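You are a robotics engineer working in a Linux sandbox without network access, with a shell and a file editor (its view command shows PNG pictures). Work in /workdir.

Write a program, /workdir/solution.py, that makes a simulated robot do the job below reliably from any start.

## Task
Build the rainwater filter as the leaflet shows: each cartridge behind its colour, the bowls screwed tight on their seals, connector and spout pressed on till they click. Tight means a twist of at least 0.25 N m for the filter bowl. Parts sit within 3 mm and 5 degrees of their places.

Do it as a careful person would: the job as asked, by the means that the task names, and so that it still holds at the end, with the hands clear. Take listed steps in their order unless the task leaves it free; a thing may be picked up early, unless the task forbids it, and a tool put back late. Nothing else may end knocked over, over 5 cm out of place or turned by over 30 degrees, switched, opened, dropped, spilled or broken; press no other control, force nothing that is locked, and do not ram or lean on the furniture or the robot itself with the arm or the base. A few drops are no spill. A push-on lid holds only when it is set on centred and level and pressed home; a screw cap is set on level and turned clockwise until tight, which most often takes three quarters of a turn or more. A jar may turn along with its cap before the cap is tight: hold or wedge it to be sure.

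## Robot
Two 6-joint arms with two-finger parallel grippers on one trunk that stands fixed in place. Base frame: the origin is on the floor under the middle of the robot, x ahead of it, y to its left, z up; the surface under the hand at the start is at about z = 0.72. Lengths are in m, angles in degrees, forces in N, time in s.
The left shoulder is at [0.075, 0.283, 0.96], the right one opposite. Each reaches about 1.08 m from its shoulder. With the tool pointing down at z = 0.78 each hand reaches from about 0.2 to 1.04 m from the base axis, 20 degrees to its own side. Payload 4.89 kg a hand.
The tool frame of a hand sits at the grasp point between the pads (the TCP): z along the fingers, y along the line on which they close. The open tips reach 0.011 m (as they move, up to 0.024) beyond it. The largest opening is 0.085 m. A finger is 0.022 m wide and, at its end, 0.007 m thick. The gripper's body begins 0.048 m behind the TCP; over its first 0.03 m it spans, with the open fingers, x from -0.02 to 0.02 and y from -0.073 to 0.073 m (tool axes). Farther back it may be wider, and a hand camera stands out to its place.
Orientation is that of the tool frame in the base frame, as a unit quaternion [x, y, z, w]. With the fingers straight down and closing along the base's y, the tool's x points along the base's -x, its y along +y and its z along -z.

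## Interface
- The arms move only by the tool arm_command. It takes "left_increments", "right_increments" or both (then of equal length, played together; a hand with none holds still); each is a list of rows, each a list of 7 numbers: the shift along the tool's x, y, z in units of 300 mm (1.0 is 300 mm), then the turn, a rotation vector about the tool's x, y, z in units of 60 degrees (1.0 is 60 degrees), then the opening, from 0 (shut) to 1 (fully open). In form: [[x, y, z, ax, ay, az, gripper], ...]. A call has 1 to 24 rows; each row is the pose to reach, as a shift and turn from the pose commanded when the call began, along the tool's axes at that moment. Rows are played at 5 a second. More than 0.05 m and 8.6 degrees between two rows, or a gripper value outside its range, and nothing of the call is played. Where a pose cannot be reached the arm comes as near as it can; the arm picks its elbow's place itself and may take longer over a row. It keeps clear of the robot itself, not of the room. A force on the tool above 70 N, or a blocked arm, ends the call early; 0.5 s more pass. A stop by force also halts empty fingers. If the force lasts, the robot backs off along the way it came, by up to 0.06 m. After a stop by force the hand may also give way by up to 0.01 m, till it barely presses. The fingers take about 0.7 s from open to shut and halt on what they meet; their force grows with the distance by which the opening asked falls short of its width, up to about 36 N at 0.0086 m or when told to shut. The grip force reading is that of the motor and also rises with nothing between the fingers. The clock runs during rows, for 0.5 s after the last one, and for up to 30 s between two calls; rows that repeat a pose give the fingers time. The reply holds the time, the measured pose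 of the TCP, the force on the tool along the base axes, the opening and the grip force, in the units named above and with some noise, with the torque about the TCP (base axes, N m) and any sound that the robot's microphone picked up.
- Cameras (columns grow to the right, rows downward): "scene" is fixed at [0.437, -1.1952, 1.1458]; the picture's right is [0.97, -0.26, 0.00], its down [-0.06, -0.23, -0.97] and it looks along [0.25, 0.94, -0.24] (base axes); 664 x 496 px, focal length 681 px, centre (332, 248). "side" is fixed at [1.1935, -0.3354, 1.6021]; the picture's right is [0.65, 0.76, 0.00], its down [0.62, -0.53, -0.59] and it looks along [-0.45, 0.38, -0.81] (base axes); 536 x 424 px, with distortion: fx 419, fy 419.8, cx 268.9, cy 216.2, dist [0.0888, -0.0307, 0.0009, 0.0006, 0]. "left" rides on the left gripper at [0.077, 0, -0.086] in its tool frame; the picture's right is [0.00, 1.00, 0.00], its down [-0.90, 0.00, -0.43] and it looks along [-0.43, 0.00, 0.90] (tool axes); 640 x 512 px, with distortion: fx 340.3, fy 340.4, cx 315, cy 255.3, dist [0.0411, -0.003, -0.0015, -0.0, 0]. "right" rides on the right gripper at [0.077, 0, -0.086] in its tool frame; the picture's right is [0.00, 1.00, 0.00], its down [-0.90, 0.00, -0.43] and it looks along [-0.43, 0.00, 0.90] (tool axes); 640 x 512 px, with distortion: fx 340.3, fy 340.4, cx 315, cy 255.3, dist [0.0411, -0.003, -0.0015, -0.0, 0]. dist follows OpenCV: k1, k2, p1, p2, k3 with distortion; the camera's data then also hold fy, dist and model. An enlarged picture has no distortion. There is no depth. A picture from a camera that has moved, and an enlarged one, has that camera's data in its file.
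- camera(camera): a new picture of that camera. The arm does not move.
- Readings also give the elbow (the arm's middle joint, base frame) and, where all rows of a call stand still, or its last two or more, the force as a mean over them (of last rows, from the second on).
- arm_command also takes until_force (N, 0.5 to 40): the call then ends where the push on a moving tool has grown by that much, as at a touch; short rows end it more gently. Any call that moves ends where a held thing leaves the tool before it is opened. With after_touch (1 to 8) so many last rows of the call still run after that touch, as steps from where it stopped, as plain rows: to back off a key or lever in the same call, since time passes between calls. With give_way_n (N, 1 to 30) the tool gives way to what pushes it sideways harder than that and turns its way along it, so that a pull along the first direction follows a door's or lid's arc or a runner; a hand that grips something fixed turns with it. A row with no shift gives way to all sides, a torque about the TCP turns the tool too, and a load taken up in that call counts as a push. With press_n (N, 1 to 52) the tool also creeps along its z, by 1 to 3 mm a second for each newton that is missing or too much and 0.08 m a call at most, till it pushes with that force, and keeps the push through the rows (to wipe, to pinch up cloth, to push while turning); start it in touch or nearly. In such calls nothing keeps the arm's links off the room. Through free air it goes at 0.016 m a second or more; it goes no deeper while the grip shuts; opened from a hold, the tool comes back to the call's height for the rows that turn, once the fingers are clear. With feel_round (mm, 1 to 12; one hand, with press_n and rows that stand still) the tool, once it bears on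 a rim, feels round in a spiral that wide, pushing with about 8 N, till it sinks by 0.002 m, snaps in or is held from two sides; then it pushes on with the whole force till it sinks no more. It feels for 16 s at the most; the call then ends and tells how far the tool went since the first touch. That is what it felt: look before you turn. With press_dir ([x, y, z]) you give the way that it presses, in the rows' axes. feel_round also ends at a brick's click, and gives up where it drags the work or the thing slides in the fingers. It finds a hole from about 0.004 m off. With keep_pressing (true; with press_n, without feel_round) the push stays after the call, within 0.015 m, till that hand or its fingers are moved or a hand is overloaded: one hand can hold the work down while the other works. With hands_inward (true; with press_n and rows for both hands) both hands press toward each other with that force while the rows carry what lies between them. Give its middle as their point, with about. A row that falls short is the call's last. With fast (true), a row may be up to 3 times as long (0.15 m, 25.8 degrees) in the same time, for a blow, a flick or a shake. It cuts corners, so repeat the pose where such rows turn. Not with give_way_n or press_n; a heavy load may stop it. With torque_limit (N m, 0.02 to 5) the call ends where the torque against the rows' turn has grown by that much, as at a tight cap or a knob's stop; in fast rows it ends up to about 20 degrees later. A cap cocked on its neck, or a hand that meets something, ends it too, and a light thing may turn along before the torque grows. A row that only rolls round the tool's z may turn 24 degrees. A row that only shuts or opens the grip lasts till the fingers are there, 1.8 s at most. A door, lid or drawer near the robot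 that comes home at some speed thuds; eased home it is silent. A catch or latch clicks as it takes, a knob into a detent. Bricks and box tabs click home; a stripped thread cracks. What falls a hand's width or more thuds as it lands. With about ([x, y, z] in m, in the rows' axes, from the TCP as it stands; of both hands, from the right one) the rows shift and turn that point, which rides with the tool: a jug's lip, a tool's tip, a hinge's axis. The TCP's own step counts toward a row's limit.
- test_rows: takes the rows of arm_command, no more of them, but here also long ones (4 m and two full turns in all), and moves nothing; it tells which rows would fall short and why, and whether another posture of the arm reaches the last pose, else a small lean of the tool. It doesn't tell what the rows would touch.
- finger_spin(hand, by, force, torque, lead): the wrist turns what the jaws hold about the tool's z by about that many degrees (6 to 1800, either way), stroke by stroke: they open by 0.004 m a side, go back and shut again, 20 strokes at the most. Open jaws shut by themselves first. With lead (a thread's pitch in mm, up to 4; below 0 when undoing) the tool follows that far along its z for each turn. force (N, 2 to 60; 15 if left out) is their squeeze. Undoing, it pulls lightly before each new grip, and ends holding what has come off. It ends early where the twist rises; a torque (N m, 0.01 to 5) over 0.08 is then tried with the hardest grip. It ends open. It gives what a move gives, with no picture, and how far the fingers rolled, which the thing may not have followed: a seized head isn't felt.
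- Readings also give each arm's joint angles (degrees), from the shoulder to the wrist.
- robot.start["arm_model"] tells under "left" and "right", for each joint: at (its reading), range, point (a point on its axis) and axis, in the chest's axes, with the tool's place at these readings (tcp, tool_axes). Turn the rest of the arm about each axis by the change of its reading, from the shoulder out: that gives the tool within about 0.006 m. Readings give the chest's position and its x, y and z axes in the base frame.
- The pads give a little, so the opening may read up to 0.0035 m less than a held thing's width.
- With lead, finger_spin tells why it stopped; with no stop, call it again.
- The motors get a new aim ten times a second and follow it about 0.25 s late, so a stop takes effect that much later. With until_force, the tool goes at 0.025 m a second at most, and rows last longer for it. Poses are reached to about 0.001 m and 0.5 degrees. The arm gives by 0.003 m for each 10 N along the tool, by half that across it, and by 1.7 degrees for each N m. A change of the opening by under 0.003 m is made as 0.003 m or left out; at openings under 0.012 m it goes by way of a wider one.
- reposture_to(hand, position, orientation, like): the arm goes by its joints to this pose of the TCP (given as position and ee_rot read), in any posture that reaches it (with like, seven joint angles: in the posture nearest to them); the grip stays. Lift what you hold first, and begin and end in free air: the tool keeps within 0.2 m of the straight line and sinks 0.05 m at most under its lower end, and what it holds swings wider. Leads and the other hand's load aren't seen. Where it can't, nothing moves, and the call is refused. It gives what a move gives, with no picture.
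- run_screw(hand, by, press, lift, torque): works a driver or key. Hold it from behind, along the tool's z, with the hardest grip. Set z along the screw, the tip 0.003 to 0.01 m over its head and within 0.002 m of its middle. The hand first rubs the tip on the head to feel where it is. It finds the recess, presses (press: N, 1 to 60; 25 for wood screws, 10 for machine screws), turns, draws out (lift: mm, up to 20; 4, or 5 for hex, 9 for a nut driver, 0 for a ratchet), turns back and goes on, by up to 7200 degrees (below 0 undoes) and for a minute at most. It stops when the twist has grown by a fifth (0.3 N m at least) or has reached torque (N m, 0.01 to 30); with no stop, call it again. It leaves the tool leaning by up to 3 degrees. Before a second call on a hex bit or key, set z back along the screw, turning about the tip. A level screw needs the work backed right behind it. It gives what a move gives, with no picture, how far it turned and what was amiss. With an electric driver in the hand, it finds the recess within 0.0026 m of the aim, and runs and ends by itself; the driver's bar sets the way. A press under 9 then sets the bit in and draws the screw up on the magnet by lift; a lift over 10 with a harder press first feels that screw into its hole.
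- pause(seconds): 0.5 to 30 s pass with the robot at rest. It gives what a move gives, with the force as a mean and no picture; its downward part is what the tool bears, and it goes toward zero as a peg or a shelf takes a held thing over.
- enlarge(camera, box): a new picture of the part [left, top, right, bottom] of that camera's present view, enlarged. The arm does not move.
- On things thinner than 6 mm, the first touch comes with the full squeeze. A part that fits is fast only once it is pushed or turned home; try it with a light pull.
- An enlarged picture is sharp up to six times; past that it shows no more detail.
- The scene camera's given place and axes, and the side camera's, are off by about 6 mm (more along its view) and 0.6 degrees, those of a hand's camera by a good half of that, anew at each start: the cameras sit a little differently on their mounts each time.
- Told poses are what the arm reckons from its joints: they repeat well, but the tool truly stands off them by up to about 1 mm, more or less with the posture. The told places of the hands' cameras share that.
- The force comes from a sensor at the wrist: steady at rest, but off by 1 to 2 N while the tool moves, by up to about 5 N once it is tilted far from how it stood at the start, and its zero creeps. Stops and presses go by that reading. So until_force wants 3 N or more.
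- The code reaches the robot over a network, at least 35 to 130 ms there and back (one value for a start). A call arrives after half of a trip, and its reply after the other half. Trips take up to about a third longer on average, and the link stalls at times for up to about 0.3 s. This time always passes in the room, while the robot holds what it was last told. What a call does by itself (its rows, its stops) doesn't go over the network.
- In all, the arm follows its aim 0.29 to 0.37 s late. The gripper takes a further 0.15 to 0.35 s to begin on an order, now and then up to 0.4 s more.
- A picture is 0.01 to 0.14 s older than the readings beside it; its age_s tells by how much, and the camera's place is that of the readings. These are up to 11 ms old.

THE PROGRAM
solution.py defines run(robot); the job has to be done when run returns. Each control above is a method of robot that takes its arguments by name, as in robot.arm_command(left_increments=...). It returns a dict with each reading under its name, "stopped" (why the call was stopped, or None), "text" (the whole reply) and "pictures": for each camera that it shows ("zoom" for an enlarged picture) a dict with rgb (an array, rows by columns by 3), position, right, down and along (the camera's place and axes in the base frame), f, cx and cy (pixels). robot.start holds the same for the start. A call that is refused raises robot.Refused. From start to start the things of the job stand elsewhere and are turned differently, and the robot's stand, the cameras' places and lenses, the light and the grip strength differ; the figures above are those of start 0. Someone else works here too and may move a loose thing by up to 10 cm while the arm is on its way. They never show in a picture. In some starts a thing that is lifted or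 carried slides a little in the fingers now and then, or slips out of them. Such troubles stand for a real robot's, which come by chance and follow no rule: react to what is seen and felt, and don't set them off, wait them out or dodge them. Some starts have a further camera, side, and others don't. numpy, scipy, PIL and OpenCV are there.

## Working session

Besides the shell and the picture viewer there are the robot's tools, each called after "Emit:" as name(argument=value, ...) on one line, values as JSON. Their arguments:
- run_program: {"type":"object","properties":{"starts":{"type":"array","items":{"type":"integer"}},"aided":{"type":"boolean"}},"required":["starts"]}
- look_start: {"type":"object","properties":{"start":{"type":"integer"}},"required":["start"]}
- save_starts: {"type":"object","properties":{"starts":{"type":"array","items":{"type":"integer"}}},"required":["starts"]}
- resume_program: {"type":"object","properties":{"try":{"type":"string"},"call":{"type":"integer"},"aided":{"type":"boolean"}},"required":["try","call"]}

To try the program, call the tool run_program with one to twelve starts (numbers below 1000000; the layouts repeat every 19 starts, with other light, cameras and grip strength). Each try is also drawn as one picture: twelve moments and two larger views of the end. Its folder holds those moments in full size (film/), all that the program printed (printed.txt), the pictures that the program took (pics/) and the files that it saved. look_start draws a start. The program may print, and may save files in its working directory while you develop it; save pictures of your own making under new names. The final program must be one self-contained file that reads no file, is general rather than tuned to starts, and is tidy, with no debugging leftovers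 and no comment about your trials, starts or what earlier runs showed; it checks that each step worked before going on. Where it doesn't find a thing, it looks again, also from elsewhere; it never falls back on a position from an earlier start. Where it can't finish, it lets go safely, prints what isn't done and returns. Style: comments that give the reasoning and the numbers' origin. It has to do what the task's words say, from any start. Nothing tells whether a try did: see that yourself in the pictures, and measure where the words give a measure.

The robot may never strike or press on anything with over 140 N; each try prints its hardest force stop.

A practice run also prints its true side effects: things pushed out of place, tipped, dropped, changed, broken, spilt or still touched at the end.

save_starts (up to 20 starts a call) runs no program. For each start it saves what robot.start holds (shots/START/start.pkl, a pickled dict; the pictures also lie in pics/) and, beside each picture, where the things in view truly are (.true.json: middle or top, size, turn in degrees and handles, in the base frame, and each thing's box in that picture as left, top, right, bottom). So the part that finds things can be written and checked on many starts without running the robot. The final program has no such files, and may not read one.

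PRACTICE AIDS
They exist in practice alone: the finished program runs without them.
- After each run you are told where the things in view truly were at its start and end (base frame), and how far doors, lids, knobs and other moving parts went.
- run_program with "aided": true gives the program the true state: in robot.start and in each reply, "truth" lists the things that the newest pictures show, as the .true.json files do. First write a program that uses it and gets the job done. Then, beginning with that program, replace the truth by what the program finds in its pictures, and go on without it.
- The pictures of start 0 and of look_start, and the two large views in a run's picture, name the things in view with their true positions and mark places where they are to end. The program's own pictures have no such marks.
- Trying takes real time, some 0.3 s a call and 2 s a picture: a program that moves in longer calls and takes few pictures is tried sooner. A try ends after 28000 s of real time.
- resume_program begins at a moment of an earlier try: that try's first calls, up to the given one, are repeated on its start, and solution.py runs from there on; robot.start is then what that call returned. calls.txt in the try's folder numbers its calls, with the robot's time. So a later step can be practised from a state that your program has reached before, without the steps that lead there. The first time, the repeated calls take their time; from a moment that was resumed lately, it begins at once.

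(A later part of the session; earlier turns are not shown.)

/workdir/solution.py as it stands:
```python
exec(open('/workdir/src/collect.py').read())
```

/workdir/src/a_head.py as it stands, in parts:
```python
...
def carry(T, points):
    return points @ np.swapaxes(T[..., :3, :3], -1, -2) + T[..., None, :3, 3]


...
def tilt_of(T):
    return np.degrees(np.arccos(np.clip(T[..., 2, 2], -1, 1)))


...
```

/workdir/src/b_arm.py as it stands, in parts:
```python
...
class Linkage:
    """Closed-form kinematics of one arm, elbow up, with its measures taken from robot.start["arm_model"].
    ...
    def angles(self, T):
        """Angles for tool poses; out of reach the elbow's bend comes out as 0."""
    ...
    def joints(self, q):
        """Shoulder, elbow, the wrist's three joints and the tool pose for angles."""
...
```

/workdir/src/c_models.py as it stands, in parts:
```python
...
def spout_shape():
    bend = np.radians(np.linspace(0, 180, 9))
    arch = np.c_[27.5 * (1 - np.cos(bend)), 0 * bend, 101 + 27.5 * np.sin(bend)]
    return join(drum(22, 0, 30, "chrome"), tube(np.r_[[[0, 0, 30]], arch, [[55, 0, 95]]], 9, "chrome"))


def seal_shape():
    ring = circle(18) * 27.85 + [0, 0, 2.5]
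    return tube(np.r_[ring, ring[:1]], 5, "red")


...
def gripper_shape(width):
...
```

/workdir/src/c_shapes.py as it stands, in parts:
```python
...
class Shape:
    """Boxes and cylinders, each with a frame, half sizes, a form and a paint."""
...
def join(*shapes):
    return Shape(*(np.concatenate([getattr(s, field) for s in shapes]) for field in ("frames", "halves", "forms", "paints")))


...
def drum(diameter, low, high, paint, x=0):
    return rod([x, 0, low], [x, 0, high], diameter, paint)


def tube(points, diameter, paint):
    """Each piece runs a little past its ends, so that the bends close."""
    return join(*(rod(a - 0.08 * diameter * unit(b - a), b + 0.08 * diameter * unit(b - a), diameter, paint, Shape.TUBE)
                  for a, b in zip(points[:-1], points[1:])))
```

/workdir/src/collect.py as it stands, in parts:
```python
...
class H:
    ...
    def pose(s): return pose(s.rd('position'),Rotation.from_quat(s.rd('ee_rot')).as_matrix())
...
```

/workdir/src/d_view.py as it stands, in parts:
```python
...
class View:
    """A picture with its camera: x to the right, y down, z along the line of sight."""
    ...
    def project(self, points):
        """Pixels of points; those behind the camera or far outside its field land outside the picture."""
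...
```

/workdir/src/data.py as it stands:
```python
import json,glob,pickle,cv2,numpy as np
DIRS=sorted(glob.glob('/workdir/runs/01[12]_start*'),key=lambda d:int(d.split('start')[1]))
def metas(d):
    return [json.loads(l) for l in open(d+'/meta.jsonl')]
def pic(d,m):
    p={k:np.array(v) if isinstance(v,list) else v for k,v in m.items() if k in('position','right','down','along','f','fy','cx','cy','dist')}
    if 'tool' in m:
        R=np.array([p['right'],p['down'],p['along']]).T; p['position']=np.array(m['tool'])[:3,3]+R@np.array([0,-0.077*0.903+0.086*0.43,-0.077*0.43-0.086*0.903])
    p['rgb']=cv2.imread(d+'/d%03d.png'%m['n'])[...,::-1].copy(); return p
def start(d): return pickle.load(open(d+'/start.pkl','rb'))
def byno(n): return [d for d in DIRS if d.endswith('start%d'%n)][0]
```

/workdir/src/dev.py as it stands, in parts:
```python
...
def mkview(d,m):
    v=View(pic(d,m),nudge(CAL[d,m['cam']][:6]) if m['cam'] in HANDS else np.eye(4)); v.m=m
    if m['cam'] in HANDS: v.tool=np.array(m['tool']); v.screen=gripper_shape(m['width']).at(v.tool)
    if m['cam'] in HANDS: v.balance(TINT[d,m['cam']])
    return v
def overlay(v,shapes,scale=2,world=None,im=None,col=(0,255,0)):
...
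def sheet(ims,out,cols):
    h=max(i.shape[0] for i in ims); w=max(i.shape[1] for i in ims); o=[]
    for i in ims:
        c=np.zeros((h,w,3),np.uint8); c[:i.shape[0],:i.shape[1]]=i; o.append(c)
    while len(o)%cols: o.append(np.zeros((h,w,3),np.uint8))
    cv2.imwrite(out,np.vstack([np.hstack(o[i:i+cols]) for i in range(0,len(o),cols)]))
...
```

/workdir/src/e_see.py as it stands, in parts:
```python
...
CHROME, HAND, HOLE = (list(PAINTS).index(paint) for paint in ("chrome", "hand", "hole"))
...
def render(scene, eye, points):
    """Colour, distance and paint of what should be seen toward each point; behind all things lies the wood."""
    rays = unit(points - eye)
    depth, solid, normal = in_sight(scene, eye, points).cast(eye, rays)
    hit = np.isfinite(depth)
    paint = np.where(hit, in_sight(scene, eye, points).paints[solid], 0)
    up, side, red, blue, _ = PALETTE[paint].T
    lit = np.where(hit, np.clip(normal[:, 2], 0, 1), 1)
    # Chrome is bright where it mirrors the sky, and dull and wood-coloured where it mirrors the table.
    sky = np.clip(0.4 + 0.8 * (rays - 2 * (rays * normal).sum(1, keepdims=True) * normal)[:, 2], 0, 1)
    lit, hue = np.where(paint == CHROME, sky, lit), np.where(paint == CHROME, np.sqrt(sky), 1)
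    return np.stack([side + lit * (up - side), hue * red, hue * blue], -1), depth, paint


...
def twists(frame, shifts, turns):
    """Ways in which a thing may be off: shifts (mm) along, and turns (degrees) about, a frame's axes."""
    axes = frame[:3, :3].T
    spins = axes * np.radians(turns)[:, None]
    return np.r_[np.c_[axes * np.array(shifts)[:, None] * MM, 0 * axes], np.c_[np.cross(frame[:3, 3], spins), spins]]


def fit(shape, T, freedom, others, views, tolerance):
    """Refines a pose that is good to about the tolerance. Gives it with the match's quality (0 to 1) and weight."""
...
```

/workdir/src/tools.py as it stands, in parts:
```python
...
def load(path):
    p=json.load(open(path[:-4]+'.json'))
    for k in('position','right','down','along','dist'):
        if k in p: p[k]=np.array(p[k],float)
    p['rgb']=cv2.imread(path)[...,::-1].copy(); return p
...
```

```bash
cd /workdir; python3 - <<'E'
s=open('src/e_see.py').read()
a=s.index('    sky = np.clip'); b=s.index('    return np.stack([side + lit')
s=s[:a]+'''    sky = (rays - 2 * (rays * normal).sum(1, keepdims=True) * normal)[:, 2]
    lit = np.where(paint == CHROME, np.interp(sky, [-1, 0.1, 0.45, 0.85], [-0.22, 0.13, 0.36, 1.07]), lit)
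    hue = np.where(paint == CHROME, np.interp(sky, [-0.8, 0.5], [-0.3, 1]), 1)
'''+s[b:]
open('src/e_see.py','w').write(s)
E
cat > t17.py <<'E'
exec(open('/workdir/src/dev.py').read())
np.set_printoptions(suppress=True,linewidth=170,precision=2)
SP=pickle.load(open('spouts.pkl','rb')); D=[]
for d in DIRS:
    if d[-3:] in('114','130'): continue
    T,k=SP[d]; D.append([T,Shape(*k),[mkview(d,m) for m in metas(d) if m['tag']=='spout' and m['box']]])
def shape(p):
    sd,sh,td,H,R,tail,sweep=p
    bend=np.radians(np.linspace(0,sweep,9)); arch=np.c_[R*(1-np.cos(bend)),0*bend,H+R*np.sin(bend)]
    end=arch[-1]+tail*np.array([np.sin(bend[-1]),0,np.cos(bend[-1])])
    return join(drum(sd,0,sh,'chrome'),tube(np.r_[[[0,0,sh]],arch,[end]],td,'chrome'))
def ev(p,keep=False):
    S=shape(p); Q=[]
    for x in D:
        T,q,w=fit(S,x[0],twists(x[0]@pose([0.015,0,0.07]),[10,10,10],[15,15,15]),x[1],x[2],0.0025); Q.append(q)
        if keep: x[0]=T
    return np.array(Q)
p=np.array([22,30,9,101,27.5,6,180.]); q=ev(p,True); print(q,q.mean())
for it in range(3):
    for i,st in ((0,.6),(1,1),(2,.7),(3,1),(4,.6),(6,5)):
        a,b=[ev(p+s*st*np.eye(7)[i]).mean() for s in(-1,1)]; c=ev(p,True).mean()
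        p[i]+=st*np.clip((b-a)/max(2*(2*c-a-b),1e-3),-1.5,1.5)
    q=ev(p,True); print(p,q,q.mean(),[round((x[0][2,3]-0.72)*1e3,1) for x in D],flush=True)
E
time python3 t17.py
```

```text
[0.48 0.45 0.63 0.53 0.61 0.66 0.64 0.62 0.69 0.61 0.54 0.6  0.59] 0.5876961746016011
[ 21.74  31.5   10.05 100.25  27.78   6.   172.63] [0.46 0.42 0.69 0.57 0.66 0.69 0.69 0.65 0.74 0.66 0.61 0.68 0.55] 0.6219794612823335 [np.float64(10.8), np.float64(7.5), np.float64(10.7), np.float64(13.9), np.float64(13.7), np.float64(13.3), np.float64(12.2), np.float64(13.8), np.float64(14.1), np.float64(13.1), np.float64(27.4), np.float64(11.1), np.float64(9.2)]
[ 21.69  31.79   9.88 100.21  27.75   6.   165.13] [0.47 0.42 0.69 0.58 0.66 0.7  0.69 0.66 0.75 0.67 0.62 0.68 0.56] 0.6272395461662472 [np.float64(10.7), np.float64(7.3), np.float64(10.6), np.float64(13.8), np.float64(13.6), np.float64(13.2), np.float64(12.1), np.float64(13.9), np.float64(14.0), np.float64(13.0), np.float64(27.2), np.float64(11.0), np.float64(8.8)]
[ 21.81  31.85  10.14 100.22  27.67   6.   166.28] [0.46 0.43 0.7  0.58 0.67 0.7  0.69 0.65 0.75 0.67 0.62 0.69 0.54] 0.6268701763546252 [np.float64(10.6), np.float64(7.3), np.float64(10.5), np.float64(13.7), np.float64(13.5), np.float64(13.1), np.float64(12.0), np.float64(13.9), np.float64(13.9), np.float64(12.9), np.float64(27.1), np.float64(10.9), np.float64(8.9)]
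real	0m36.211s
user	0m35.842s
sys	0m0.157s
```

```bash
cd /workdir; python3 - <<'E'
s=open('t17.py').read()
s=s.replace("sd,sh,td,H,R,tail,sweep=p","sd,sh,td,H,R,tail,sweep,top,ch=p").replace("join(drum(sd,0,sh,'chrome'),","join(drum(sd,0,sh-ch,'chrome'),drum(top,sh-ch,sh,'chrome'),")
s=s[:s.index('p=np.array([22')]+'''
for top,ch in((21.9,0.01),(21,1),(20,1),(19,1),(20,2),(18,2)):
    p=np.array([21.9,32,10,100.2,27.6,6,167.,top,ch]); ev(p,True); q=ev(p,True); print(top,ch,q,q.mean(),np.array([(x[0][2,3]-0.72)*1e3 for x in D if tilt_of(x[0])<20]),np.array([tilt_of(x[0]) for x in D if tilt_of(x[0])<20]))
x=D[1]; S=shape(p).at(x[0]); ims=[]
for v in x[2]+D[0][2]:
    c=v.project(carry(x[0] if v in x[2] else D[0][0],np.array([[0,0,0.025]])))[0].astype(int); ims.append(cv2.resize(v.rgb[c[1]-60:c[1]+60,c[0]-60:c[0]+60,::-1].astype(np.uint8),None,fx=3.5,fy=3.5,interpolation=cv2.INTER_CUBIC))
sheet(ims,'v/s.png',4)
'''
open('t17b.py','w').write(s)
E
python3 t17b.py
```

```text
21.9 0.01 [0.43 0.41 0.67 0.59 0.65 0.7  0.68 0.64 0.72 0.65 0.6  0.66 0.54] 0.6115236067866545 [9.8  6.78 8.77] [2.11 2.05 0.34]
21 1 [0.43 0.46 0.66 0.59 0.66 0.7  0.69 0.63 0.73 0.66 0.61 0.63 0.57] 0.6173617801240033 [9.77 8.18 7.47] [2.25 2.6  0.55]
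20 1 [0.44 0.42 0.66 0.59 0.66 0.68 0.7  0.63 0.72 0.65 0.61 0.62 0.56] 0.6106437576744697 [10.07 10.75  8.01] [2.2  1.92 0.47]
19 1 [0.42 0.41 0.65 0.56 0.65 0.67 0.69 0.62 0.71 0.64 0.6  0.63 0.54] 0.6004805759729751 [10.47 11.73  7.73] [2.14 1.79 0.53]
20 2 [0.42 0.45 0.65 0.58 0.66 0.66 0.69 0.62 0.7  0.63 0.58 0.63 0.56] 0.6029381476426321 [10.05 10.21  9.77] [2.22 2.35 0.23]
18 2 [0.43 0.43 0.65 0.56 0.63 0.65 0.68 0.61 0.69 0.62 0.58 0.64 0.49] 0.5875516004824747 [ 9.99 10.13  7.69] [1.97 2.45 0.36]
```

View /workdir/v/s.png

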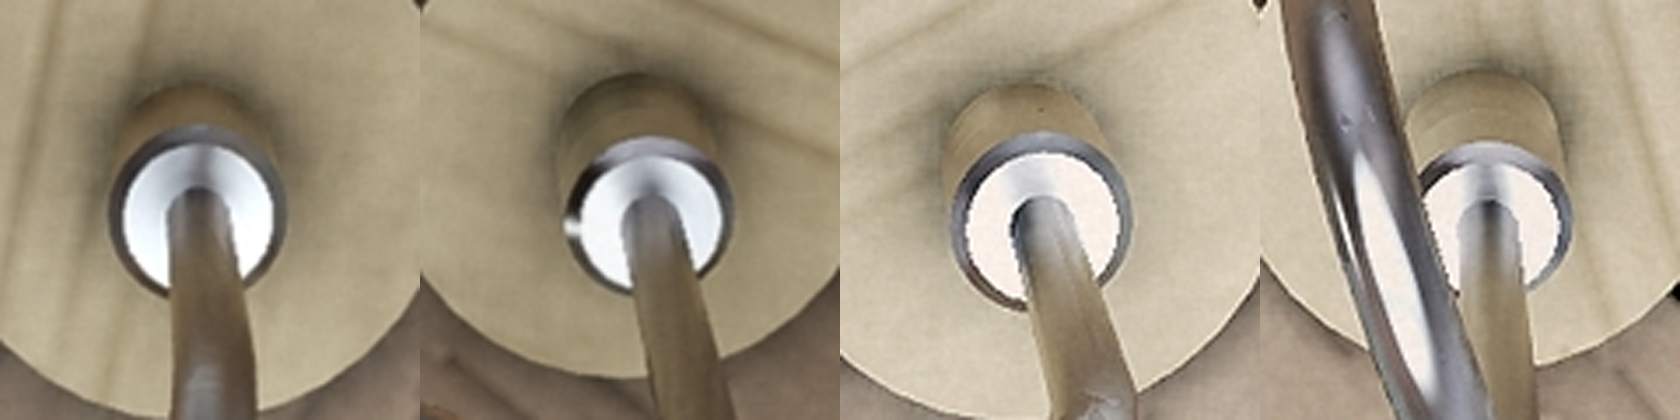

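```bash
cd /workdir; python3 - <<'E'
s=open('src/c_models.py').read()
a=s.index('    bend = np.radians'); b=s.index('def seal_shape')
s=s[:a]+'''    bend = np.radians(np.linspace(0, 180, 9))
    arch = np.c_[27.6 * (1 - np.cos(bend)), 0 * bend, 100.2 + 27.6 * np.sin(bend)]
    return join(drum(22, 0, 30.5, "chrome"), drum(21.5, 30.5, 31, "grey"), drum(18.3, 31, 32, "chrome"),
                tube(np.r_[[[0, 0, 32]], arch], 10, "chrome"))


'''+s[b:]
open('src/c_models.py','w').write(s)
E
cat > t18.py <<'E'
exec(open('/workdir/src/dev.py').read())
np.set_printoptions(suppress=True,linewidth=170,precision=3)
ims=[]
for n,cam in((0,'side'),(2,'side'),(2,'scene'),(4,'side'),(12,'side'),(7,'side'),(9,'side')):
    st=pickle.load(open(f'shots/{n}/start.pkl','rb'))
    if cam not in st['pictures']: continue
    v=View(st['pictures'][cam]); S=[box([-60,180],[-560,560],[740,800],'hand')]
    for h in HANDS:
        L=Linkage(st['arm_model'][h],np.array(st['chest position'])); T=pose(st[h+'_position'],Rotation.from_quat(st[h+'_ee_rot']).as_matrix())
        P,_=L.joints(L.angles(T)); P=P*1e3
        S+=[rod(a,b,90,'hand') for a,b in zip(P[:-1],P[1:])]+[gripper_shape(0.085).at(T),box([70,102],[-18,18],[-120,-84],'hand').at(T),drum(80,-L.tool*1e3-55,-150,'hand').at(T)]
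    ims.append(overlay(v,S,1.5))
print(L.wrist,L.tool,L.offset,L.upper,L.fore)
sheet(ims[:4],'v/s.png',2)
E
python3 t18.py; grep -l "torque_limit" runs/*/solution.py 2>/dev/null | head; ls runs | head -30; ls runs/$(ls runs | head -1); cat src/exp_lib.py | head -70
```

```text
0.10004585071569118 0.24206942999999978 0.13394782999999993 0.42495525731033706 0.3920015674354223
runs/009_start5/solution.py
runs/010_start5/solution.py
002_start13
003_start13
005_start5
006_start5
007_start5
008_start5
009_start5
010_start5
011_start114
011_start126
011_start130
012_start115
012_start116
012_start117
012_start118
012_start120
012_start121
012_start122
012_start127
012_start128
012_start129
012_start131
012_start132
calls.txt
film
film.png
pics
printed.txt
solution.py
import numpy as np, cv2, time, pickle
from scipy.spatial.transform import Rotation as Rot
def pose(p,R):
    T=np.eye(4); T[:3,:3]=R; T[:3,3]=p; return T
def down(yaw=0,tilt=0):
    # yaw: azimuth the camera looks toward (deg); tilt: tool z leans toward that azimuth
    return Rot.from_euler('z',yaw,degrees=True).as_matrix()@Rot.from_euler('y',-tilt,degrees=True).as_matrix()@np.diag([-1.,1,-1])
class Bot:
    def __init__(s,robot):
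        s.r=robot; s.last=robot.start; s.cmd={}; s.g={}
        for h in('left','right'):
            s.cmd[h]=s.meas(h); s.g[h]=min(1,s.last[h+'_width']/0.085)
    def meas(s,h): return pose(s.last[h+'_position'],Rot.from_quat(s.last[h+'_ee_rot']).as_matrix())
    def show(s,h,tag=''):
        l=s.last
        if not getattr(s,'quiet',0): print(tag,'t',l['clock'],l[h+'_position'],'F',l[h+'_ft_force'],'Tz',l[h+'_torque'][2],'q7',l[h+'_joint angles'][6],'w',l[h+'_width'],[x[:150].replace('the force on the tool changed by as much as was asked; the commanded pose now lies on the row','TOUCH') for x in l['text'].split('\n') if not x.startswith(('left','right','chest','clock'))])
    def move(s,h,T,g=None,step=0.04,rs=8,hold=0,tag='',**kw):
        g=s.g[h] if g is None else g
        while True:
            A=s.cmd[h]; D=np.linalg.inv(A)@T; rv=Rot.from_matrix(D[:3,:3]).as_rotvec(degrees=True)
            n=max(1,int(np.ceil(max(np.linalg.norm(D[:3,3])/step,np.linalg.norm(rv)/rs))))
            m=min(n,24-hold)
            rows=[[*(D[:3,3]*k/n/0.3),*(rv*k/n/60),g] for k in range(1,m+1)]
            rows=[[float(x) for x in r] for r in rows]
            if m==n: rows+=[rows[-1]]*hold
            t=time.time()
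            s.last=s.r.arm_command(**{h+'_increments':rows},**kw); s.g[h]=g
            s.cmd[h]=A@pose(D[:3,3]*m/n,Rot.from_rotvec(rv*m/n,degrees=True).as_matrix())
            s.show(h,tag+' r%.0f'%(time.time()-t))
            if s.last['stopped'] or kw: s.cmd[h]=s.meas(h); return s.last
            if m==n:
                if hold>=2 and np.linalg.norm(s.last[h+'_ft_force'])<2.5: s.cmd[h]=s.meas(h)
                return s.last
    def rel(s,h,d,**kw):
        T=s.cmd[h].copy(); T[:3,3]+=d; return s.move(h,T,**kw)
    def grip(s,h,w,**kw): return s.move(h,s.cmd[h],g=min(1,w/0.085),**kw)
def things(robot,name): return [t for t in robot.start['truth'] if t['name']==name]
import sys
def tolog():
    sys.stdout=open('log.txt','w',buffering=1)
def proj(pic,P):
    d=np.asarray(P,float)-pic['position']; x=d@pic['right']/(d@pic['along']); y=d@pic['down']/(d@pic['along'])
    if 'dist' in pic:
        k1,k2,p1,p2,k3=pic['dist']; r2=x*x+y*y; s=1+k1*r2+k2*r2*r2+k3*r2**3
        x,y=x*s+2*p1*x*y+p2*(r2+2*x*x),y*s+p1*(r2+2*y*y)+2*p2*x*y
    return np.stack([pic['f']*x+pic['cx'],pic.get('fy',pic['f'])*y+pic['cy']],-1)
def campic(b,h):
    p=dict(b.r.start['pictures'][h])
    if h in('left','right'):
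        T0=pose(b.r.start[h+'_position'],Rot.from_quat(b.r.start[h+'_ee_rot']).as_matrix()); D=b.meas(h)@np.linalg.inv(T0)
        p['position']=D[:3,:3]@p['position']+D[:3,3]
        for k in('right','down','along'): p[k]=D[:3,:3]@p[k]
    return p
def zoom(b,cam,P,rad):
    p=campic(b,cam); u,v=proj(p,P); r=p['f']*rad/((np.asarray(P)-p['position'])@p['along']); H,W=p['rgb'].shape[:2]
    return b.r.enlarge(camera=cam,box=[int(max(0,u-r*W/H)),int(max(0,v-r)),int(min(W,u+r*W/H)),int(min(H,v+r))])
def truth(b,name,cam='scene'):
    r=b.r.camera(camera=cam)
    for t in r['truth']:
        if name in t['name']: print('   truth',t['name'],t['centre'],t['size'],t['yaw'],t['tilt'],t['foot_top_z'])
    return r['truth']
def basept(robot,s,z):
    t=things(robot,'filter base')[0]; a=np.radians(t['yaw']); return np.array([t['centre'][0]+s*np.cos(a),t['centre'][1]+s*np.sin(a),z])
```

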